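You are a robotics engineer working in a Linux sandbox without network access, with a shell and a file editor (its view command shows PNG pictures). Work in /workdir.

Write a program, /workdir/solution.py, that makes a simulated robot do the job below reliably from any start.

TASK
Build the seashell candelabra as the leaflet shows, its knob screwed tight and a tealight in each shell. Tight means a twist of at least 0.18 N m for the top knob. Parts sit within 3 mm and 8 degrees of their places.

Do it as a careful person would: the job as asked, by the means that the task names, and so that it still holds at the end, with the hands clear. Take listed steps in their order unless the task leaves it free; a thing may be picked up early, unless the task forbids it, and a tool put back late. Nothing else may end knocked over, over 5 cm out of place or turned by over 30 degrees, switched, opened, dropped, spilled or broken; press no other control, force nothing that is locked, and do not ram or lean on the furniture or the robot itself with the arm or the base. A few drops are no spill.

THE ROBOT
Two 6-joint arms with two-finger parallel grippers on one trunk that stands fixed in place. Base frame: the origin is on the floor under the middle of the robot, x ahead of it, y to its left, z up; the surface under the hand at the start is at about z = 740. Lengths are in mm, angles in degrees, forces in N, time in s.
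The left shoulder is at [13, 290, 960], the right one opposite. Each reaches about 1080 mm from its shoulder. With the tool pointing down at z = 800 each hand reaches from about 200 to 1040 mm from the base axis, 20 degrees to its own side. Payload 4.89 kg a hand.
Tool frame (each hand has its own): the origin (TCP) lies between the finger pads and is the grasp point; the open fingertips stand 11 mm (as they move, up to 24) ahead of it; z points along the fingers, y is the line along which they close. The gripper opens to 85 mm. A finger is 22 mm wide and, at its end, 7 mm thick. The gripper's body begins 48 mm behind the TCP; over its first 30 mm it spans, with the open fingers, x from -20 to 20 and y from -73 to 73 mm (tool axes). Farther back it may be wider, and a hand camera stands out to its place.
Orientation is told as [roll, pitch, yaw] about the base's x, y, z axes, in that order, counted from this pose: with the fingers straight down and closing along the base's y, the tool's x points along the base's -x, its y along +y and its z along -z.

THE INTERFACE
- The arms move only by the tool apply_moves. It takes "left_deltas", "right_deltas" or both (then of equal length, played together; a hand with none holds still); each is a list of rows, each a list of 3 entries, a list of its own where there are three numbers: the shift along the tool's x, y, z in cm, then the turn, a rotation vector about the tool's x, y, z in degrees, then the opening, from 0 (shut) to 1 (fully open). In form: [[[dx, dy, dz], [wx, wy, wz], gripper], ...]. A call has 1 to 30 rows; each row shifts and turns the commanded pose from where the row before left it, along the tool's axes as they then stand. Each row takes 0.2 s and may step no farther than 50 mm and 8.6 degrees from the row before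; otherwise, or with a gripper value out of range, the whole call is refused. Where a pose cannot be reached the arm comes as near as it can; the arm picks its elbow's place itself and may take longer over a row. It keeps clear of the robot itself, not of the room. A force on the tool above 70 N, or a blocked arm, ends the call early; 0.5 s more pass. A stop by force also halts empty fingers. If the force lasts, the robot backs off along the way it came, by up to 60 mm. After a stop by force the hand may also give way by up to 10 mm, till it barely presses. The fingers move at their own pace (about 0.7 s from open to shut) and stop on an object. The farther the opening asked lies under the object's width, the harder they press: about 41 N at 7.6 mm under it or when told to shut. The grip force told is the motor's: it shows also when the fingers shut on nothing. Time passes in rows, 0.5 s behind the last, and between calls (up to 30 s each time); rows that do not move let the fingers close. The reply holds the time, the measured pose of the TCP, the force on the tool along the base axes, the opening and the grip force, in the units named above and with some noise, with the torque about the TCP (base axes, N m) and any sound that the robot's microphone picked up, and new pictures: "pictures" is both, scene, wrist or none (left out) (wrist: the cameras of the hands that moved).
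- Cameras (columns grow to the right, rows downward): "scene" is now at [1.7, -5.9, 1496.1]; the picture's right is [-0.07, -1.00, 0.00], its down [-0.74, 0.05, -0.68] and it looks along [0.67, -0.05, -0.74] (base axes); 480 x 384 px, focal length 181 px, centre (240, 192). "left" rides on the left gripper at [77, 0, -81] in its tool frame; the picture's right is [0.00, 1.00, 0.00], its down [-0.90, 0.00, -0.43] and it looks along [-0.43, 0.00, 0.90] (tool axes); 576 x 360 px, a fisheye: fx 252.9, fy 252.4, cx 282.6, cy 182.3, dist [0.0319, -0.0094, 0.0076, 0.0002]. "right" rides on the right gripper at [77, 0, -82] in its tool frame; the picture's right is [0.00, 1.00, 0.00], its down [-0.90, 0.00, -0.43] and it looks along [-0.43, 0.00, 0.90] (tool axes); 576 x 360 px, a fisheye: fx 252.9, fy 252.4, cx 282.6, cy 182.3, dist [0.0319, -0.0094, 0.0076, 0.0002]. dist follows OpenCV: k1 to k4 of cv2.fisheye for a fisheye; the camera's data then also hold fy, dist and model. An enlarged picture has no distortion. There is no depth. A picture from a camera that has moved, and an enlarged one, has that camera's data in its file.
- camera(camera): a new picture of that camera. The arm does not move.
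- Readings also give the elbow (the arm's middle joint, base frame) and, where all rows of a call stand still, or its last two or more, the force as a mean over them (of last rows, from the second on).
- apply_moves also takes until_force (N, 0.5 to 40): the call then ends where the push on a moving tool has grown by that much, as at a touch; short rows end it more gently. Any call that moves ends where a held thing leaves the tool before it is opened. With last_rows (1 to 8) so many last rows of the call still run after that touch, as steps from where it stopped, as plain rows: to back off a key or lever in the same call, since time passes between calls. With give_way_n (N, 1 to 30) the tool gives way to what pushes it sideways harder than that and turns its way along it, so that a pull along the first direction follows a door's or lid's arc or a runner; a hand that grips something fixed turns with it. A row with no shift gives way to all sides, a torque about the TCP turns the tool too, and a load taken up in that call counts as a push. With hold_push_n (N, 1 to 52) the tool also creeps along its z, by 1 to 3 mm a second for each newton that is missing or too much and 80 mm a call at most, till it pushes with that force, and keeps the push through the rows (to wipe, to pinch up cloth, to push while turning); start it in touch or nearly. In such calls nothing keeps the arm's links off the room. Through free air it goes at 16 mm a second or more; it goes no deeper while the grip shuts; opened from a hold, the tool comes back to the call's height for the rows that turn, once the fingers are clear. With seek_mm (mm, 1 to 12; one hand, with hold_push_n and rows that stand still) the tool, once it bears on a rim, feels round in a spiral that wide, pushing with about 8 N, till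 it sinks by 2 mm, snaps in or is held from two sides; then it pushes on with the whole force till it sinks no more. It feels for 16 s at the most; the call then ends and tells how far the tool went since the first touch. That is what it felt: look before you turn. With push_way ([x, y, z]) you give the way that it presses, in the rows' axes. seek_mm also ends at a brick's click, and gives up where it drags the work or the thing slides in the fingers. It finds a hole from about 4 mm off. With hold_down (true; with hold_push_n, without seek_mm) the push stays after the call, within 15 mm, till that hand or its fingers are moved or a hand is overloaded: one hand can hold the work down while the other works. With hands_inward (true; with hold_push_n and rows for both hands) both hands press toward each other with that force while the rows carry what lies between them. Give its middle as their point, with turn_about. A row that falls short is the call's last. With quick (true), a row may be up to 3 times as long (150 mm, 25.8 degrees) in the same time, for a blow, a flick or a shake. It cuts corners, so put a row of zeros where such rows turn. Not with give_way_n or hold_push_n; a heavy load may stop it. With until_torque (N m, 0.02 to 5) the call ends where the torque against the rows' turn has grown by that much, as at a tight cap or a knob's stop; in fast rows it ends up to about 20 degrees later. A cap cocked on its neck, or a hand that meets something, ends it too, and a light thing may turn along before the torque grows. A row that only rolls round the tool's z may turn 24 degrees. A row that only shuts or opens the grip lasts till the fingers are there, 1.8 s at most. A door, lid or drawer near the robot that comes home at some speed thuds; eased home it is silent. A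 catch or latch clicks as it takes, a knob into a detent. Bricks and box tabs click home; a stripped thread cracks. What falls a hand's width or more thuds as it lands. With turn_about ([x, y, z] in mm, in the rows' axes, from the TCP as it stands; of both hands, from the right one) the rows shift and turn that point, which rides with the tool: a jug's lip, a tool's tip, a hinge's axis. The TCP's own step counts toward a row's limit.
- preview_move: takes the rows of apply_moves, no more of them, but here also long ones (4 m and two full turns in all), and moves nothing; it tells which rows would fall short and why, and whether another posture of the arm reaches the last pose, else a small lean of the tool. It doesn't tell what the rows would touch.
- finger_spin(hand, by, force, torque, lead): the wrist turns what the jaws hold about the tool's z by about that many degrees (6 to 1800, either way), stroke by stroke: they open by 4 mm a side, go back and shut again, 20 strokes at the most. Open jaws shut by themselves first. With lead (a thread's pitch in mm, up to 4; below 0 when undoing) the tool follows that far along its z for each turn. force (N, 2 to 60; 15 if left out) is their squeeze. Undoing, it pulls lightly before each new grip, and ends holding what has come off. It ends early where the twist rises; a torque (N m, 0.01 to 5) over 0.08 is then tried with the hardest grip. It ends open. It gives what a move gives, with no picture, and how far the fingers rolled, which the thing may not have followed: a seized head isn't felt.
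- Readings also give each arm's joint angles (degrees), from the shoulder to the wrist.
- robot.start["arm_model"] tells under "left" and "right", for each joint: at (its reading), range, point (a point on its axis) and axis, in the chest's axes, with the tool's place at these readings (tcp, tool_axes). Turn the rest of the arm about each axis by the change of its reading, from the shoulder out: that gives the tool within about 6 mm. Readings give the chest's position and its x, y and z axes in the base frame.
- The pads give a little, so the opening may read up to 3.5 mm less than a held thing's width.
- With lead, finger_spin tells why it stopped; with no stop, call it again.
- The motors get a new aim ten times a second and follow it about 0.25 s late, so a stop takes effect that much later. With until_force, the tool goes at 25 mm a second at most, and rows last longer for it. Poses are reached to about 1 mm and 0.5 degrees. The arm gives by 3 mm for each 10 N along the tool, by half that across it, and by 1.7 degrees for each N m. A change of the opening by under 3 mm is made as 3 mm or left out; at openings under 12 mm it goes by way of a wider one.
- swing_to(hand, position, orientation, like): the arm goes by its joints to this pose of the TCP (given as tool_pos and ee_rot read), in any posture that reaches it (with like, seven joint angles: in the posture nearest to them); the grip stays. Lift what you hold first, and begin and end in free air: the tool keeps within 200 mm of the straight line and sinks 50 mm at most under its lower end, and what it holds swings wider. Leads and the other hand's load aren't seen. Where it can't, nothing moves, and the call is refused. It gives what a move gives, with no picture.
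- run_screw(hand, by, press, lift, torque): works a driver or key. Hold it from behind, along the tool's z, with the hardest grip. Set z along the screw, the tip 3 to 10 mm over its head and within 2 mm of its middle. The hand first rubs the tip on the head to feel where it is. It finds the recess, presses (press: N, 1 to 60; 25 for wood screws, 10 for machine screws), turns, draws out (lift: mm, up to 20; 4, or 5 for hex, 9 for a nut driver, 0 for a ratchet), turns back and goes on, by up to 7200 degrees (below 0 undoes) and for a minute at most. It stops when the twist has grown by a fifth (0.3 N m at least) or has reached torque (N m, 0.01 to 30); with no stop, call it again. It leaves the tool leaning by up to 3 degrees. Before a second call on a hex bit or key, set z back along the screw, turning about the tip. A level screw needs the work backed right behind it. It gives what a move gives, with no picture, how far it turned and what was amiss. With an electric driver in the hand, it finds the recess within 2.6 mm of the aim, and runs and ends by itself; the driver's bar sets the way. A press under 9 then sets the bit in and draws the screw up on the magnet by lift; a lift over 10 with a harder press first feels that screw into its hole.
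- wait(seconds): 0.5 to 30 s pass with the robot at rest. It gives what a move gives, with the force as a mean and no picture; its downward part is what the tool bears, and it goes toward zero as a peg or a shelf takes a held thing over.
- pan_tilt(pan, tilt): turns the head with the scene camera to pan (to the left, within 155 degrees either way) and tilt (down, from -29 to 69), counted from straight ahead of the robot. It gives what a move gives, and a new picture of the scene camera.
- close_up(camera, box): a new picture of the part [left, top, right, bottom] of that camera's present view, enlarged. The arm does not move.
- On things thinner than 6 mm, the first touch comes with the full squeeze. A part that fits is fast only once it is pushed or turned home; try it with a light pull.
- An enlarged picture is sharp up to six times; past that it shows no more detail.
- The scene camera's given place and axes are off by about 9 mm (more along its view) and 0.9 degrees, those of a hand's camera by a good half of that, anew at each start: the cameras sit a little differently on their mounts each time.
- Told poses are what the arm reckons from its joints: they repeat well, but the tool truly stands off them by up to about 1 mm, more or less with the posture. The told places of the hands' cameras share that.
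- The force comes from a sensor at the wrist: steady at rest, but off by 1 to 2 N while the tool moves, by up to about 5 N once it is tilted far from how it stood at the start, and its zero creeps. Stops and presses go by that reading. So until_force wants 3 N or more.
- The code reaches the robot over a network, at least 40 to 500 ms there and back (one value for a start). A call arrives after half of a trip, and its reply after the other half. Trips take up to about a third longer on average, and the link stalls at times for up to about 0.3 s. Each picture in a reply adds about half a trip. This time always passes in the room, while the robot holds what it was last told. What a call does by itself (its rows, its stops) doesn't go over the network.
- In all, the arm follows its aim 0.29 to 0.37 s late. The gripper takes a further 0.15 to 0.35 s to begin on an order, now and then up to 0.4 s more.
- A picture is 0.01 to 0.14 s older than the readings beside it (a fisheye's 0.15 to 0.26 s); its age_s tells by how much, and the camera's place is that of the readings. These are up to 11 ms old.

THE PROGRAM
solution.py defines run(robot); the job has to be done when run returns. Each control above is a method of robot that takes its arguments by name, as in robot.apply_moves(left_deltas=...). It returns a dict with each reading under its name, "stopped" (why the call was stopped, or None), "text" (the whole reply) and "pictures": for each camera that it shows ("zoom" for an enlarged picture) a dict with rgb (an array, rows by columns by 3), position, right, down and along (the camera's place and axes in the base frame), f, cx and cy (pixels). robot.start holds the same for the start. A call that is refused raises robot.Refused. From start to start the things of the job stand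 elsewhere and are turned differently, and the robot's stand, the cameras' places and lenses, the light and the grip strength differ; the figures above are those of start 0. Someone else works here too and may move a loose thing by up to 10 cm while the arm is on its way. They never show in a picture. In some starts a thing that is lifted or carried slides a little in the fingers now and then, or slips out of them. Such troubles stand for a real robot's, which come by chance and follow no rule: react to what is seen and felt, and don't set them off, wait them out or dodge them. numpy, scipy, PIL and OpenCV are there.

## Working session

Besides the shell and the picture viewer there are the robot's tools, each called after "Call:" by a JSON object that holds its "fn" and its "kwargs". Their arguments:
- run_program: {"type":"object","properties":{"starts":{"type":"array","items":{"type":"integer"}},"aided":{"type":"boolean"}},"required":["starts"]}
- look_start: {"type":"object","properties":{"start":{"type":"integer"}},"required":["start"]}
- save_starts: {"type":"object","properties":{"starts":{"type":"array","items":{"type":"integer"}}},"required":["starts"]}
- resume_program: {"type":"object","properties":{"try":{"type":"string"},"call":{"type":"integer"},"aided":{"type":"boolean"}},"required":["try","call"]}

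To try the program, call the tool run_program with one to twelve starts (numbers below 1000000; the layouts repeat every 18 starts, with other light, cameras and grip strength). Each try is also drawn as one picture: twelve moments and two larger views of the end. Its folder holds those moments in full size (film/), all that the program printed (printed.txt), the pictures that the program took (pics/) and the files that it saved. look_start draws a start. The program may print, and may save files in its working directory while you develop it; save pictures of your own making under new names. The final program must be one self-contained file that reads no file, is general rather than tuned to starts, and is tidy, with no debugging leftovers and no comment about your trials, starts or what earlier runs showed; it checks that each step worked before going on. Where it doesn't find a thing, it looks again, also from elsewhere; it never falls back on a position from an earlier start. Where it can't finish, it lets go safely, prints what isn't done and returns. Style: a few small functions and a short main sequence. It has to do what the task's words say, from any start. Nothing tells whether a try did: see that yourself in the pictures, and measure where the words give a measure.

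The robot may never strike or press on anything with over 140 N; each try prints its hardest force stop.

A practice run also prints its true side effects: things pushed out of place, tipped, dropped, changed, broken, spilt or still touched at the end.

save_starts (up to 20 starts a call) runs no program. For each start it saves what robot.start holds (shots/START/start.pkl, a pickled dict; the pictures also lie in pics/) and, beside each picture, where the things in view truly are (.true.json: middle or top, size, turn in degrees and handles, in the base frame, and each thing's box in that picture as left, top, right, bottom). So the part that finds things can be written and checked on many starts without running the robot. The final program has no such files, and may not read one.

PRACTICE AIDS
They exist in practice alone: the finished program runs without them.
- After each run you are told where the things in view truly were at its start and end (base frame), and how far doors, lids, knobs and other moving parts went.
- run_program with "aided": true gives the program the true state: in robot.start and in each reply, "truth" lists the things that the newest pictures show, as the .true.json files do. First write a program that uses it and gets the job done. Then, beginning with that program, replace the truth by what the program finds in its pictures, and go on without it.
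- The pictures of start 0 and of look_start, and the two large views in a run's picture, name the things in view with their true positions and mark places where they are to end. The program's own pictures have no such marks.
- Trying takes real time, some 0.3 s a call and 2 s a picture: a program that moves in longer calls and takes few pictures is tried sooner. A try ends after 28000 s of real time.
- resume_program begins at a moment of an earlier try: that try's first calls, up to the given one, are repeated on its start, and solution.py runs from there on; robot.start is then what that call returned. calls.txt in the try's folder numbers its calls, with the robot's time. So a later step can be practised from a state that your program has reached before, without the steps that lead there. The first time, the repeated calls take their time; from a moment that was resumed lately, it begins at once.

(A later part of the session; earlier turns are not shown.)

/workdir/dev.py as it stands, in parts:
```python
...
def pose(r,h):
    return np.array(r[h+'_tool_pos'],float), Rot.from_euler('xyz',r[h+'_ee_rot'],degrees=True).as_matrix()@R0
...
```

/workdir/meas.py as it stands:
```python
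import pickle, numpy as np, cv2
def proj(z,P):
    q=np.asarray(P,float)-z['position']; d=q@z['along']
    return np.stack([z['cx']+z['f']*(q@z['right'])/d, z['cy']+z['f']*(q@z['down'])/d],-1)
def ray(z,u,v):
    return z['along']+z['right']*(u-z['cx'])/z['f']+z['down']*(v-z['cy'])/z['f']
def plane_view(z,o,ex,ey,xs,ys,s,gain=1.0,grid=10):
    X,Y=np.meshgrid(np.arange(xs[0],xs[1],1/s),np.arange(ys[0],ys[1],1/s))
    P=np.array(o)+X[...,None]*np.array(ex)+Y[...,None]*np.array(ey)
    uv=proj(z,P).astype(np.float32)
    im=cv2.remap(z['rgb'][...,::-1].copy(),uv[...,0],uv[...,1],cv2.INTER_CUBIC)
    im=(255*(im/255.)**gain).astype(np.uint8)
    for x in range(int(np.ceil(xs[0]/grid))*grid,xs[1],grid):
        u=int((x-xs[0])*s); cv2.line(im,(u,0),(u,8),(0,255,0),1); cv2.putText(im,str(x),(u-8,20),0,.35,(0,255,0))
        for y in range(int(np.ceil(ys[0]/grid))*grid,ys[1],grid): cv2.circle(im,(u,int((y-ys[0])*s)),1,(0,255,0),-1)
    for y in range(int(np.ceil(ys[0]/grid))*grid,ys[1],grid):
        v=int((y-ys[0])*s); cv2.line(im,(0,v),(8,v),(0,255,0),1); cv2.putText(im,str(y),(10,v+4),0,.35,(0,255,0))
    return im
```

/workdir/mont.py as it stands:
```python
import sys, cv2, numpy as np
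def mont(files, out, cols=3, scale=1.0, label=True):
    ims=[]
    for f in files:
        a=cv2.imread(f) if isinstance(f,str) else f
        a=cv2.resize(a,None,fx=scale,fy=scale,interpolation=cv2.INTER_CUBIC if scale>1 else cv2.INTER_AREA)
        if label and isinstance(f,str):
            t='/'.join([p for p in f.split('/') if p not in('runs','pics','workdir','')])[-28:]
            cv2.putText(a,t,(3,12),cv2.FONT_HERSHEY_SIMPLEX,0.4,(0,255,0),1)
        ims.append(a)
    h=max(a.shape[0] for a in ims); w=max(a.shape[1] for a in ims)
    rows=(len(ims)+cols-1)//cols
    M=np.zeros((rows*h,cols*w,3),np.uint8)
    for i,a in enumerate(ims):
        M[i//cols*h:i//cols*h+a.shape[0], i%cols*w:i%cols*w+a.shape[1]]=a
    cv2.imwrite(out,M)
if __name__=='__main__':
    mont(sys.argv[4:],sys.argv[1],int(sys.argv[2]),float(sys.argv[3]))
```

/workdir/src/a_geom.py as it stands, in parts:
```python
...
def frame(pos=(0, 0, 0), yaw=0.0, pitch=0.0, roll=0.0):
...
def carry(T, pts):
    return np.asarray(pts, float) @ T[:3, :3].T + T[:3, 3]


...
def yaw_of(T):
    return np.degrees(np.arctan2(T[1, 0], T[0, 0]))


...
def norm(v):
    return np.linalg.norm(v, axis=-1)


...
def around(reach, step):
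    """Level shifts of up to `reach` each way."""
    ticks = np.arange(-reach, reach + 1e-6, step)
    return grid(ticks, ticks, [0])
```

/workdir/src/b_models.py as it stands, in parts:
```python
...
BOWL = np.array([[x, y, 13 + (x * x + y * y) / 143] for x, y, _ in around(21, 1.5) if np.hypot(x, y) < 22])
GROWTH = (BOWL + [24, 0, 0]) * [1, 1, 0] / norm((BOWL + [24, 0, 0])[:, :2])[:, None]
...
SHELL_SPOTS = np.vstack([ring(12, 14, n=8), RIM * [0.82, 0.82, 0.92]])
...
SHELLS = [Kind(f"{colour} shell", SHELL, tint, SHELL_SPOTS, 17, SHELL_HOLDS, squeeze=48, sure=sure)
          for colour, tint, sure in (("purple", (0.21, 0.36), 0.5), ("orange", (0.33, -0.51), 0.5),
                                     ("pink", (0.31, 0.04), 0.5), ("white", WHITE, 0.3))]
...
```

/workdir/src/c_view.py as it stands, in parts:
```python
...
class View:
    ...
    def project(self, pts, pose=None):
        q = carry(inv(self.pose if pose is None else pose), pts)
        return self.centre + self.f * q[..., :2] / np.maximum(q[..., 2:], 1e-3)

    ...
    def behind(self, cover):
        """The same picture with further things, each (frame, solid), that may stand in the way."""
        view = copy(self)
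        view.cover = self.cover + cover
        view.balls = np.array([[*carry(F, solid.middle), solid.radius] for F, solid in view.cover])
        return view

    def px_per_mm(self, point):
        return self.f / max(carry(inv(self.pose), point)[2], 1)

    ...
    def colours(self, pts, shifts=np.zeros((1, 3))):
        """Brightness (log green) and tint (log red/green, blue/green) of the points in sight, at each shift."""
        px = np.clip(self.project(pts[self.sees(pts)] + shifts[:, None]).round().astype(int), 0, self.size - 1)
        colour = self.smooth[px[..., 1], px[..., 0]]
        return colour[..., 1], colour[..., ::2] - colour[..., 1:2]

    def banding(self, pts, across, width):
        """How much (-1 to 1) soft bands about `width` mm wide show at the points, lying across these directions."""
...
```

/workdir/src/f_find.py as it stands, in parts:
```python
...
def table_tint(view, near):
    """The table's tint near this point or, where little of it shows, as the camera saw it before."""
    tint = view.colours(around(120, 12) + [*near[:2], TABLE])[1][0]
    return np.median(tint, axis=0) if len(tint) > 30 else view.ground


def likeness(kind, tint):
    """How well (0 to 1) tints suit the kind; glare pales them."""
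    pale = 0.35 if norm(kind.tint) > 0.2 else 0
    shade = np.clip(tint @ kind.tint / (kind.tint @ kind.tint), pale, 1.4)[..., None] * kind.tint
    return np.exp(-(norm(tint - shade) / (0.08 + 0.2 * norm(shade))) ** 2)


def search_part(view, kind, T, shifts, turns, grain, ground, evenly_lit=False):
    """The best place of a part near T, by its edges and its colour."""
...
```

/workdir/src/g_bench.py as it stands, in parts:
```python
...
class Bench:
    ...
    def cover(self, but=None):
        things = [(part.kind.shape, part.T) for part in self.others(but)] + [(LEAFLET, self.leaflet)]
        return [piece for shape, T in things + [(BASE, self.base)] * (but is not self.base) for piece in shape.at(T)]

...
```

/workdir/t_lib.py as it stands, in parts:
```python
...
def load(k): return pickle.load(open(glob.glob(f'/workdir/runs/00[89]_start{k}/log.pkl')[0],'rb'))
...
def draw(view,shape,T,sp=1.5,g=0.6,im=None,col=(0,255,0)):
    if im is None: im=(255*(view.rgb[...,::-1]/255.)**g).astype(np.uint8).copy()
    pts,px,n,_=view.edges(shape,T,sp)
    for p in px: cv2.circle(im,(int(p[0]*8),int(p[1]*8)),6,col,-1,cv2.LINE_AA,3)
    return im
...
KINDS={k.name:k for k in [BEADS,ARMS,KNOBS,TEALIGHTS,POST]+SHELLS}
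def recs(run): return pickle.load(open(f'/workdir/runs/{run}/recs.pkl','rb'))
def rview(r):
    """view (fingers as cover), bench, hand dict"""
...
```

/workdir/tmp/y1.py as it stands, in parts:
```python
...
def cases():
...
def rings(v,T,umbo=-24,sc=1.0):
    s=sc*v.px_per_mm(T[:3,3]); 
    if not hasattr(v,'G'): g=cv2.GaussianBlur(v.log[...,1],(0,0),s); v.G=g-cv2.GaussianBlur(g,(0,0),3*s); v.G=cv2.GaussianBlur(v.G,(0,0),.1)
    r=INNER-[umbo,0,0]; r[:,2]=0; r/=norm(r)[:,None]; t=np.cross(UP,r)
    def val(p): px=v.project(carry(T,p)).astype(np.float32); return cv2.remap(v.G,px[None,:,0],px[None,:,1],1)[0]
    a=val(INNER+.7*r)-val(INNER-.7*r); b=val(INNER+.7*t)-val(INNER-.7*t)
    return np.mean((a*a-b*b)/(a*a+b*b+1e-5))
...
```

View /workdir/tmp/a.png

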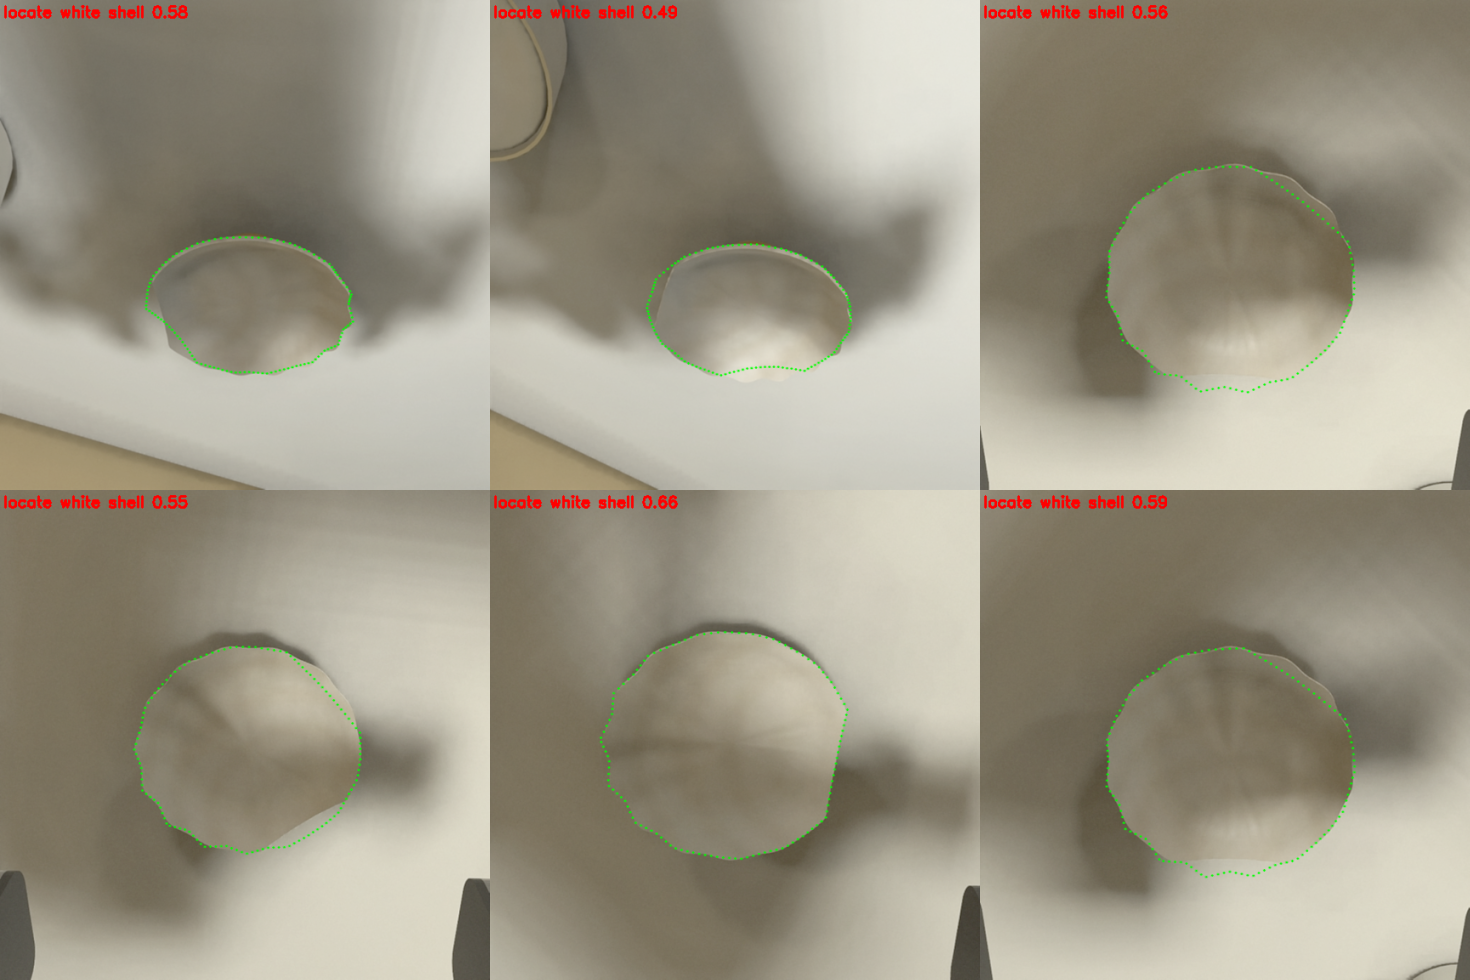

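```bash
cd /workdir && cat tmp/y1.py | head -40; cat > tmp/y4.py <<'E'
import sys; sys.path.insert(0,'/workdir')
from t_lib import *
def true_shell(r,T):
    ts=[t for t in r['truth'] if 'shell' in t['name']]
    t=min(ts,key=lambda t:norm(np.array(t['centre'][:2])-T[:2,3]))
    return frame([*t['centre'][:2],t['foot_top_z'][0]],t['yaw'])@frame([-2.8,0,0])
def rcases(runs):
    for run in runs:
        for i,r in enumerate(recs(run)):
            if r['tag']=='locate' and 'shell' in r['kind'] and r['reach']==12:
                v,b,h=rview(r); yield f'{run}:{i}',v.behind(b.cover(r['T'])),KINDS[r['kind']],r['T'],true_shell(r,r['T'])
if __name__=='__main__':
  for name,v,kind,T,P in rcases(['017_start3']):
    if 'white' not in kind.name or int(name.split(':')[1])>80: continue
    g=table_tint(v,T[:3,3]); T=frame(T[:3,3],yaw_of(P))
    found=[search_part(v,kind,T,around(12,1),[t],0.8,g) for t in range(0,360,4)]
    found=[search_part(v,kind,F,around(1,.5),[0],0.5,g) for _,F in found]
    s=np.array([a for a,_ in found]); rings=np.array([v.banding(carry(F,BOWL),GROWTH@F[:3,:3].T,1.5) for _,F in found])
    k=np.argsort(-s)[:4]; w=(s+.3*rings/max(rings.max(),.1)).argmax()
    print(name,'true',f'{s[0]:.2f} {rings[0]:.2f}','| edge best',[(int(4*j),round(s[j],2),round(float(rings[j]),2)) for j in k],'| pick',4*w,f'{s[w]:.2f} {rings[w]:.2f}')
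E
python3 tmp/y4.py | sed 's/np.float[0-9]*//g'
```

```text
import sys; sys.path.insert(0,'/workdir')
from t_lib import *
M=pickle.load(open('tmp/mounts.pkl','rb'))
def cases():
    R=recs('016_start0')
    for i in (39,40):
        v,b,h=rview(R[i]); yield f'r{i}',v,frame([1047,-491,740],-57)@frame([-2.8,0,0])
    for k in range(18):
        L=load(k)
        for key in L:
            if 'look' in key and key[-1].isdigit():
                t=L[key+'_t']
                if 'shell' in t['name']:
                    t=min([u for u in L[key+'_truth'] if 'shell' in u['name']] or [t],key=lambda u:norm(np.array(u['centre'])-t['centre']))
                    v=mk(L[key],M[k,key.split('_')[0]],L[key+'_op']); P=frame([*t['centre'][:2],740],t['yaw'])@frame([-2.8,0,0])
                    if v.edges(SHELL,P,2)[3]>.8: yield f'{k}{key[0]}',v,P
INNER=np.array([p for p in around(22,1.5) if norm(p)<22]); INNER[:,2]=13+5.5*(norm(INNER)/28)**2
def rings(v,T,umbo=-24,sc=1.0):
    s=sc*v.px_per_mm(T[:3,3]); 
    if not hasattr(v,'G'): g=cv2.GaussianBlur(v.log[...,1],(0,0),s); v.G=g-cv2.GaussianBlur(g,(0,0),3*s); v.G=cv2.GaussianBlur(v.G,(0,0),.1)
    r=INNER-[umbo,0,0]; r[:,2]=0; r/=norm(r)[:,None]; t=np.cross(UP,r)
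    def val(p): px=v.project(carry(T,p)).astype(np.float32); return cv2.remap(v.G,px[None,:,0],px[None,:,1],1)[0]
    a=val(INNER+.7*r)-val(INNER-.7*r); b=val(INNER+.7*t)-val(INNER-.7*t)
    return np.mean((a*a-b*b)/(a*a+b*b+1e-5))
if __name__=='__main__':
  for name,v,P in cases():
    g=table_tint(v,P[:3,3]); kind=max(SHELLS,key=lambda s:likeness(s,np.median(v.colours(carry(P,s.spots))[1][0],axis=0)-g)+0.01*norm(s.tint))
    t0=time.time()
    _,T=search_part(v,kind,shifted(P,[4,-3,0])@frame(yaw=77),around(12,1.5),(0,),2,g)
    C=T@frame([1.5,0,0]); turns=np.arange(0,360,4); out=[]
    for a in turns:
        out.append(v.search(SHELL,frame(C[:3,3],yaw_of(P)+a)@frame([-1.5,0,0]),around(3,.6),grain=.5))
    s=np.array([o[0] for o in out]); rg=np.array([rings(v,o[1]) for o in out]); d=np.abs(wrap(turns))
    print(name,kind.name[:3],f'edge best {wrap(turns[s.argmax()]):4.0f} true {s[d<=8].max():.2f} false {s[d>14].max():.2f}@{wrap(turns[d>14][s[d>14].argmax()]):4.0f} | rings best {wrap(turns[rg.argmax()]):4.0f} true {rg[0]:.2f} opp {rg[45]:.2f} min {rg.min():.2f}  {time.time()-t0:.1f}s')
017_start3:63 true 0.68 0.08 | edge best [(0, (0.68), 0.08), (356, (0.61), 0.08), (4, (0.61), 0.1), (336, (0.6), 0.06)] | pick 20 0.57 0.15
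017_start3:64 true 0.59 -0.06 | edge best [(0, (0.59), -0.06), (356, (0.55), -0.06), (336, (0.55), -0.05), (4, (0.53), -0.07)] | pick 120 0.48 0.11
017_start3:65 true 0.63 0.03 | edge best [(0, (0.63), 0.03), (356, (0.54), 0.04), (336, (0.52), 0.01), (4, (0.51), 0.03)] | pick 96 0.46 0.10
017_start3:66 true 0.53 0.10 | edge best [(0, (0.53), 0.1), (356, (0.52), 0.1), (4, (0.49), 0.08), (288, (0.49), -0.11)] | pick 0 0.53 0.10
017_start3:68 true 0.56 0.02 | edge best [(0, (0.56), 0.02), (24, (0.55), 0.1), (336, (0.54), -0.08), (356, (0.53), -0.01)] | pick 24 0.55 0.10
017_start3:69 true 0.61 0.13 | edge best [(356, (0.62), 0.13), (0, (0.61), 0.13), (4, (0.58), 0.13), (308, (0.57), -0.13)] | pick 356 0.62 0.13
017_start3:70 true 0.57 0.10 | edge best [(4, (0.58), 0.11), (0, (0.57), 0.1), (8, (0.54), 0.11), (356, (0.54), 0.1)] | pick 4 0.58 0.11
017_start3:71 true 0.66 -0.01 | edge best [(0, (0.66), -0.01), (356, (0.65), -0.03), (24, (0.61), 0.05), (8, (0.59), 0.03)] | pick 148 0.56 0.11
017_start3:72 true 0.69 0.06 | edge best [(0, (0.69), 0.06), (356, (0.68), 0.06), (4, (0.59), 0.06), (352, (0.59), 0.05)] | pick 96 0.55 0.14
017_start3:73 true 0.66 0.02 | edge best [(0, (0.66), 0.02), (356, (0.62), -0.02), (4, (0.6), 0.02), (24, (0.54), 0.0)] | pick 0 0.66 0.02
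017_start3:74 true 0.72 0.01 | edge best [(0, (0.72), 0.01), (356, (0.67), -0.01), (4, (0.63), 0.02), (24, (0.62), 0.06)] | pick 144 0.59 0.13
017_start3:75 true 0.69 0.06 | edge best [(0, (0.69), 0.06), (356, (0.65), 0.05), (4, (0.6), 0.06), (336, (0.57), 0.02)] | pick 0 0.69 0.06
017_start3:77 true 0.74 0.07 | edge best [(0, (0.74), 0.07), (356, (0.67), 0.05), (4, (0.65), 0.07), (24, (0.63), 0.04)] | pick 0 0.74 0.07
017_start3:78 true 0.72 0.00 | edge best [(0, (0.72), 0.0), (356, (0.7), -0.01), (4, (0.63), 0.01), (24, (0.63), 0.04)] | pick 144 0.60 0.11
017_start3:79 true 0.68 0.06 | edge best [(0, (0.68), 0.06), (356, (0.66), 0.06), (4, (0.59), 0.06), (352, (0.57), 0.05)] | pick 0 0.68 0.06
017_start3:80 true 0.67 0.00 | edge best [(0, (0.67), 0.0), (356, (0.61), -0.02), (4, (0.6), 0.02), (24, (0.54), 0.01)] | pick 0 0.67 0.00
```

```bash
cd /workdir && cat > tmp/y5.py <<'E'
import sys; sys.path.insert(0,'/workdir'); sys.path.insert(0,'/workdir/tmp')
from y1 import cases
from y4 import *
def allcases():
    for name,v,P in cases():
        g=table_tint(v,P[:3,3]); tint=np.median(v.colours(carry(P,SHELL_SPOTS))[1][0],axis=0)-g; kind=max(SHELLS,key=lambda s:likeness(s,tint)+0.01*norm(s.tint))
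        yield name,v,kind,P,P
    yield from rcases([f'017_start{k}' for k in (1,2,3,4)])
if __name__=='__main__':
  out=[]
  for name,v,kind,T,P in allcases():
    g=table_tint(v,T[:3,3]); T=frame(P[:3,3],yaw_of(P))
    found=[search_part(v,kind,T,around(6,1),[t],0.8,g) for t in range(0,360,4)]
    found=[search_part(v,kind,F,around(1,.5),[0],0.5,g) for _,F in found]
    s=np.array([a for a,_ in found]); rings=np.array([v.banding(carry(F,BOWL),GROWTH@F[:3,:3].T,1.5) for _,F in found])
    out.append((name,kind.name,s,rings,np.degrees(np.arccos(((v.pose[:3,3]-P[:3,3])/norm(v.pose[:3,3]-P[:3,3]))[2]))))
  pickle.dump(out,open('tmp/shell_scores.pkl','wb'))
E
time python3 tmp/y5.py; cat > tmp/y6.py <<'E'
import pickle,numpy as np
out=pickle.load(open('/workdir/tmp/shell_scores.pkl','rb'))
d=np.abs((np.arange(0,360,4)+180)%360-180)
for w in (0,.1,.2,.3,.5):
    m=[((s+w*r)[d<=8].max()-(s+w*r)[d>14].max(),n,k[:3],round(t)) for n,k,s,r,t in out]
    m.sort(); print(w,len(m),[(round(float(a),3),*b) for a,*b in m[:7]])
print([(n,k[:3],round(float(r[0]),2)) for n,k,s,r,t in out[:40]])
E
python3 tmp/y6.py
```

```text
0 84 [(-0.004, 'r40', 'pur', 47), (0.02, '017_start3:68', 'whi', 46), (0.023, 'r39', 'pur', 42), (0.038, '017_start3:70', 'whi', 34), (0.039, '5r', 'whi', 16), (0.049, '017_start3:71', 'whi', 23), (0.05, '017_start3:64', 'whi', 46)]
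0.1 84 [(0.003, 'r40', 'pur', 47), (0.013, '017_start3:68', 'whi', 46), (0.026, 'r39', 'pur', 42), (0.043, '017_start3:71', 'whi', 23), (0.044, '5r', 'whi', 16), (0.049, '017_start3:64', 'whi', 46), (0.05, '017_start3:70', 'whi', 34)]
0.2 84 [(0.006, '017_start3:68', 'whi', 46), (0.007, 'r40', 'pur', 47), (0.029, 'r39', 'pur', 42), (0.037, '017_start3:71', 'whi', 23), (0.041, '017_start3:89', 'whi', 23), (0.047, '017_start3:64', 'whi', 46), (0.049, '5r', 'whi', 16)]
0.3 84 [(-0.001, '017_start3:68', 'whi', 46), (0.012, 'r40', 'pur', 47), (0.03, '017_start3:71', 'whi', 23), (0.032, 'r39', 'pur', 42), (0.032, '017_start3:89', 'whi', 23), (0.046, '017_start3:64', 'whi', 46), (0.054, '5r', 'whi', 16)]
0.5 84 [(-0.014, '017_start3:68', 'whi', 46), (0.015, '017_start3:64', 'whi', 46), (0.015, '017_start3:89', 'whi', 23), (0.018, '017_start3:71', 'whi', 23), (0.02, 'r40', 'pur', 47), (0.038, 'r39', 'pur', 42), (0.05, '017_start3:96', 'whi', 22)]
[('r39', 'pur', 0.28), ('r40', 'pur', 0.26), ('0r', 'ora', 0.27), ('0r', 'whi', 0.15), ('1r', 'pin', 0.31), ('1r', 'whi', 0.14), ('2r', 'whi', 0.15), ('5r', 'pin', 0.31), ('5r', 'whi', 0.15), ('6r', 'pur', 0.27), ('6r', 'ora', 0.37), ('7r', 'whi', 0.14), ('8r', 'ora', 0.22), ('8r', 'pin', 0.27), ('9r', 'pur', 0.28), ('9r', 'pin', 0.18), ('11r', 'pin', 0.3), ('11r', 'whi', 0.07), ('12r', 'pur', 0.18), ('12r', 'ora', 0.35), ('12r', 'pin', 0.45), ('13r', 'ora', 0.16), ('15r', 'pur', 0.21), ('15r', 'ora', 0.22), ('15r', 'pin', 0.38), ('16r', 'pur', 0.17), ('16r', 'ora', 0.26), ('16r', 'pin', 0.16), ('17r', 'pur', 0.23), ('017_start1:39', 'pur', 0.25), ('017_start1:40', 'pur', 0.21), ('017_start1:44', 'ora', 0.29), ('017_start1:45', 'ora', 0.12), ('017_start1:49', 'pin', 0.34), ('017_start1:50', 'pin', 0.31), ('017_start1:54', 'whi', 0.1), ('017_start2:38',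 'pur', 0.42), ('017_start2:42', 'ora', 0.34), ('017_start2:46', 'pin', 0.16), ('017_start2:50', 'whi', 0.11)]
real	0m43.750s
user	0m43.356s
sys	0m0.478s
```

```bash
cd /workdir && for k in 1 2 4; do echo start $k; grep -E "load|step .* at|!" runs/017_start$k/printed.txt | grep -v ease | awk '/step/{s=$0; sub(/.*step /,"",s); split(s,a," at "); n=a[1]; sub(/.*tilt/,"tilt",s); t=substr(s,1,8); next}{sub(/^\[[^]]*\] */,""); print n, t, $0}' | cut -c1-150; done
```

```text
start 1
0 bead tilt 40  load 0.57>0.57  d [-0.8 -0.  -0.3] pitch 6.0 | err [-1.5 -0.2  0. ] yaw -159 tilt 1
1 arm tilt 20  load 0.72>0.75  d [-0.3 -0.   0.6] pitch 0.6 | err [-1.2  0.  -0.2] yaw -0 tilt 1
2 bead tilt 40  load 0.56>0.61  d [-2.3 -0.1  0.6] pitch 9.0 | err [-1.5 -0.2 -0.2] yaw -21 tilt 1
3 arm tilt 20  load 0.73>0.74  d [ 0.1 -1.4  0.9] pitch 0.5 | err [ 0.4  0.3 -0.4] yaw 0 tilt 0
4 bead tilt 40  load 0.62>0.63  d [0.3 1.4 0.1] pitch -0.0 | err [-0.7 -0.5  0.4] yaw 111 tilt 0
5 arm tilt 0 c load 0.65>0.64  d [ 0.4  0.  -0.6] pitch -0.1 | err [ 0.7 -0.6  0.2] yaw -0 tilt 0
6 bead tilt 0 c load 0.62>0.62  d [-0.2 -0.   1.1] pitch -0.0 | err [-0.7  0.2  0.3] yaw 10 tilt 0
7 arm tilt 0 c load 0.70>0.72  d [-0.   0.9 -1. ] pitch -0.5 | err [-0.4  0.3 -0.2] yaw -0 tilt 1
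8 knob tilt 0 c load 0.63>0.66  d [ 1.3  0.1 -0.3] pitch -3.0 
8 knob tilt 0 c ! finger_spin None 1080.0
8 knob tilt 0 c ! finger_spin None 900.0
8 knob tilt 0 c ! finger_spin the twist at the wrist rose to the torque asked for 203.0
9 purple shell tilt 0 c load 0.67>0.68  d [ 0.9  0.1 -0.5] pitch -0.9 | err [-0.1  0.6 -0.1] yaw 0 tilt 0
10 orange shell tilt 20  load 0.76>0.75  d [-0.   0.2 -0.4] pitch -1.2 | err [0.4 0.4 0.9] yaw -0 tilt 0
11 pink shell tilt 0 c load 0.72>0.74  d [ 0.8  0.  -0.4] pitch 0.3 | err [0.2 0.3 0.1] yaw 0 tilt 0
12 white shell tilt 0 c load 0.65>0.69  d [ 0.1 -1.2 -0.5] pitch -0.6 | err [-0.2  0.7  0.1] yaw 0 tilt 1
13 tealight tilt 0 c load 0.65>0.68  d [0.  0.  0.4] pitch -2.9 | err [0.3 0.7 0.4] yaw -78 tilt 1
14 tealight tilt 20  load 0.57>0.64  d [ 2.3  1.5 -0.6] pitch -3.1 | err [-0.2  0.3 -0.3] yaw 90 tilt 0
15 tealight tilt 20  load 0.55>0.58  d [0.7 0.2 0.9] pitch -3.2 | err [-0.6  0.9  0.2] yaw 100 tilt 0
16 tealight tilt 40  load 0.57>0.63  d [ 0.8 -0.2 -0.2] pitch 2.8 | err [-88.1  80.7 102.4] yaw -140 tilt 0
start 2
0 bead tilt 40  load 0.53>0.52  d [-2.8  0.3  0.5] pitch 9.0 | err [-1.5  0.   0.4] yaw -12 tilt 0
1 arm tilt 20  load 0.69>0.71  d [-0.4  0.   0.5] pitch 0.6 | err [-0.3 -0.2  0.2] yaw -0 tilt 0
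2 bead tilt 40  load 0.56>0.53  d [-3.4  0.4  0.7] pitch 9.0 | err [-1.1 -0.1  0.6] yaw 128 tilt 0
3 arm tilt 20  load 0.71>0.72  d [-0.1 -0.8  0.3] pitch -0.1 | err [ 0.4 -0.1  0.2] yaw 0 tilt 0
4 bead tilt 40  load 0.61>0.63  d [ 0.2  1.5 -0.2] pitch -0.0 | err [-0.  -0.7 -0.2] yaw 27 tilt 0
5 arm tilt 0 c load 0.69>0.70  d [ 0.3 -0.  -0.6] pitch -0.7 | err [ 1.1 -0.2  0.3] yaw 0 tilt 0
6 bead tilt 0 c load 0.63>0.63  d [-0.9  0.1  1.6] pitch -0.1 | err [-0.5  0.5  0.3] yaw -94 tilt 1
7 arm tilt 0 c load 0.68>0.69  d [ 0.1  0.6 -0.6] pitch -0.4 | err [0.1 0.4 0.2] yaw 0 tilt 0
8 knob tilt 0 c load 0.69>0.71  d [ 0.8 -0.1  0.2] pitch -3.0 
8 knob tilt 0 c ! finger_spin None 1080.0
8 knob tilt 0 c ! finger_spin None 900.0
8 knob tilt 0 c ! finger_spin the twist at the wrist rose to the torque asked for 227.0
9 purple shell tilt 0 c load 0.66>0.73  d [ 0.7 -0.1 -0.5] pitch -0.6 | err [-0.3 -0.1  0.4] yaw -0 tilt 0
10 orange shell tilt 0 c load 0.73>0.77  d [ 0.2  1.5 -1. ] pitch -0.9 | err [ 0.6 -0.3 -0.1] yaw -0 tilt 0
11 pink shell tilt 0 c load 0.69>0.74  d [ 0.5 -0.  -0.1] pitch 0.4 | err [-0.   0.   0.4] yaw 0 tilt 0
12 white shell tilt 0 c load 0.69>0.71  d [-0.1 -1.  -0.3] pitch -0.7 | err [-0.5 -0.1 -0.1] yaw 0 tilt 0
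13 tealight tilt 0 c load 0.60>0.65  d [ 2.9 -0.3  0.3] pitch -9.0 | err [-205.   105.8  139.3] yaw 91 tilt 0
14 tealight tilt 0 c load 0.64>0.83 SLID d [ 2.8  2.2 -1.9] pitch -15.0 | err [ 3.7  3.9 -1.7] yaw -151 tilt 0
15 tealight tilt 0 c load 0.66>0.76 SLID d [ 2.2 -0.2  0.7] pitch -9.0 | err [ 2.1 -0.4  0.4] yaw -43 tilt 1
16 tealight tilt 0 c load 0.59>0.68  d [ 1.5  0.7 -0.3] pitch -6.0 | err [0.5 0.4 0.1] yaw 96 tilt 0
start 4
0 bead tilt 40  load 0.61>0.76 SLID d [-1.3 -0.  -0.7] pitch 6.0 | err [-2.2  0.3 -0.1] yaw -52 tilt 0
1 arm tilt 20  load 0.74>0.73  d [-0.7  0.   0.3] pitch 0.2 | err [0.1 0.9 1. ] yaw 1 tilt 1
2 bead tilt 40  load 0.63>0.75 SLID d [ 0.6  0.  -1.1] pitch 6.0 | err [ 0.   0.3 -1.3] yaw -142 tilt 0
3 arm tilt 20  load 0.73>0.72  d [ 0.  -1.2  1. ] pitch 0.7 | err [-1.   0.2  0.4] yaw 0 tilt 1
4 bead tilt 40  load 0.52>0.61  d [-0.6 -2.1  1. ] pitch 3.0 | err [-1.9 -1.1  0.4] yaw 15 tilt 0
5 arm tilt 0 c load 0.66>0.67  d [ 0.5 -0.  -1. ] pitch -0.7 | err [1.5 1.3 0.2] yaw -0 tilt 1
6 bead tilt 0 c load 0.65>0.63  d [-0.2  0.   0.6] pitch -0.0 | err [0.5 0.3 0.3] yaw 171 tilt 0
7 arm tilt 0 c load 0.68>0.70  d [ 0.   0.3 -1.1] pitch -0.7 | err [0.6 1.2 0.8] yaw -0 tilt 0
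8 knob tilt 0 c load 0.58>0.70 SLID d [2.  0.  1.7] pitch -9.0 
8 knob tilt 0 c ! finger_spin None 900.0
8 knob tilt 0 c ! finger_spin None 900.0
8 knob tilt 0 c ! finger_spin the twist at the wrist rose to the torque asked for 381.0
9 purple shell tilt 30  load 0.55>0.57  d [ 3.4 -0.  -1.6] pitch -2.7 | err [-3.1 -0.7  2. ] yaw 1 tilt 4
10 orange shell tilt 0 c load 0.70>0.72  d [-0.   0.9 -0.5] pitch -1.0 | err [-0.9  0.5  0.3] yaw -1 tilt 0
11 pink shell tilt 0 c load 0.75>0.78  d [ 0.6 -0.  -0.8] pitch -0.2 | err [-0.3  0.4  0.2] yaw -0 tilt 0
12 white shell tilt 0 c load 0.82>0.84  d [ 0.   0.9 -0.5] pitch -0.2 | err [-1.3  0.4 -0.2] yaw -0 tilt 0
13 tealight tilt 0 c load 0.59>0.67  d [ 2.3 -0.  -5.3] pitch 0.0 | err [-1.   0.2 -0.1] yaw 126 tilt 0
14 tealight tilt 0 c load 0.50>0.68 SLID d [0.8 0.8 1.4] pitch -6.0 | err [1.2 1.4 1.7] yaw -97 tilt 0
15 tealight tilt 0 c load 0.62>0.73 SLID d [ 1.5 -0.   0.1] pitch -6.0 | err [0.5 0.3 0.2] yaw -87 tilt 0
16 tealight tilt 30  load 0.57>0.63  d [-3.  -0.   2.3] pitch -0.2 | err [-84.3  86.1 103.3] yaw -42 tilt 0
```

```bash
cd /workdir && cat > tmp/l2.py <<'E'
import sys; sys.path.insert(0,'/workdir')
from t_lib import *
ims=[]
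want=sys.argv[1]
for run in sys.argv[2:]:
    for i,r in enumerate(recs(run)):
        if r['tag']=='load':
            v,b,h=rview(r)
            if want in h['load'].kind.name:
                T=v.tool@h['load'].T; c=v.project(carry(T,[0,0,10])); s=v.px_per_mm(T[:3,3]); w=int(34*s)
                raw=(255*(v.rgb[...,::-1]/255.)**.6).astype(np.uint8)
                im=draw(v.behind(b.cover()),h['load'].kind.shape,T,1.5)
                for a in (raw,im):
                    M=np.float32([[180/w,0,180-c[0]*180/w],[0,180/w,180-c[1]*180/w]]); ims.append(cv2.warpAffine(a,M,(360,360),flags=cv2.INTER_CUBIC))
mont(ims[:16],'/workdir/tmp/a.png',4,1)
E
python3 tmp/l2.py tealight 017_start2 017_start4
```

```text
(no output)
```

View /workdir/tmp/a.png

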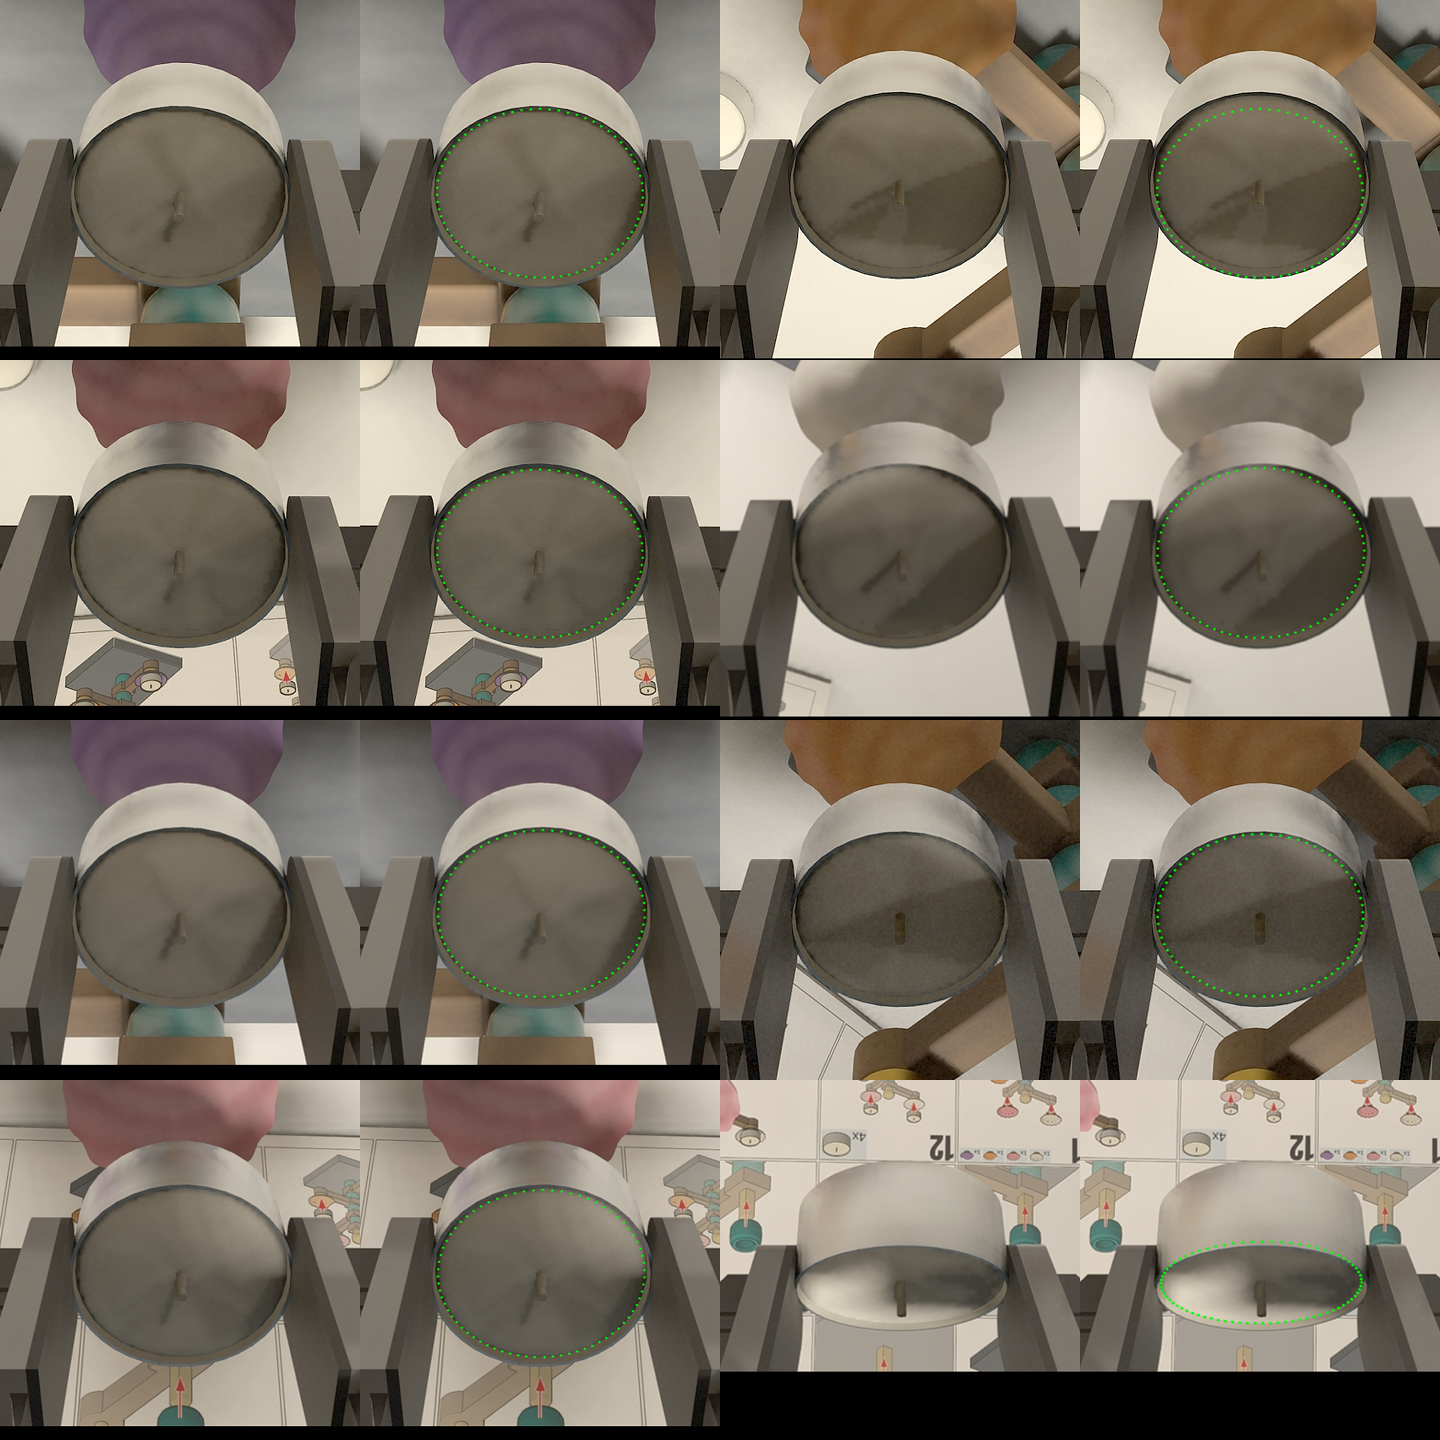

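```bash
cd /workdir && python3 tmp/l2.py bead 017_start2 017_start4 && cp tmp/a.png tmp/b.png && python3 tmp/l2.py knob 017_start1 017_start2 017_start3 017_start4
```

```text
(no output)
```

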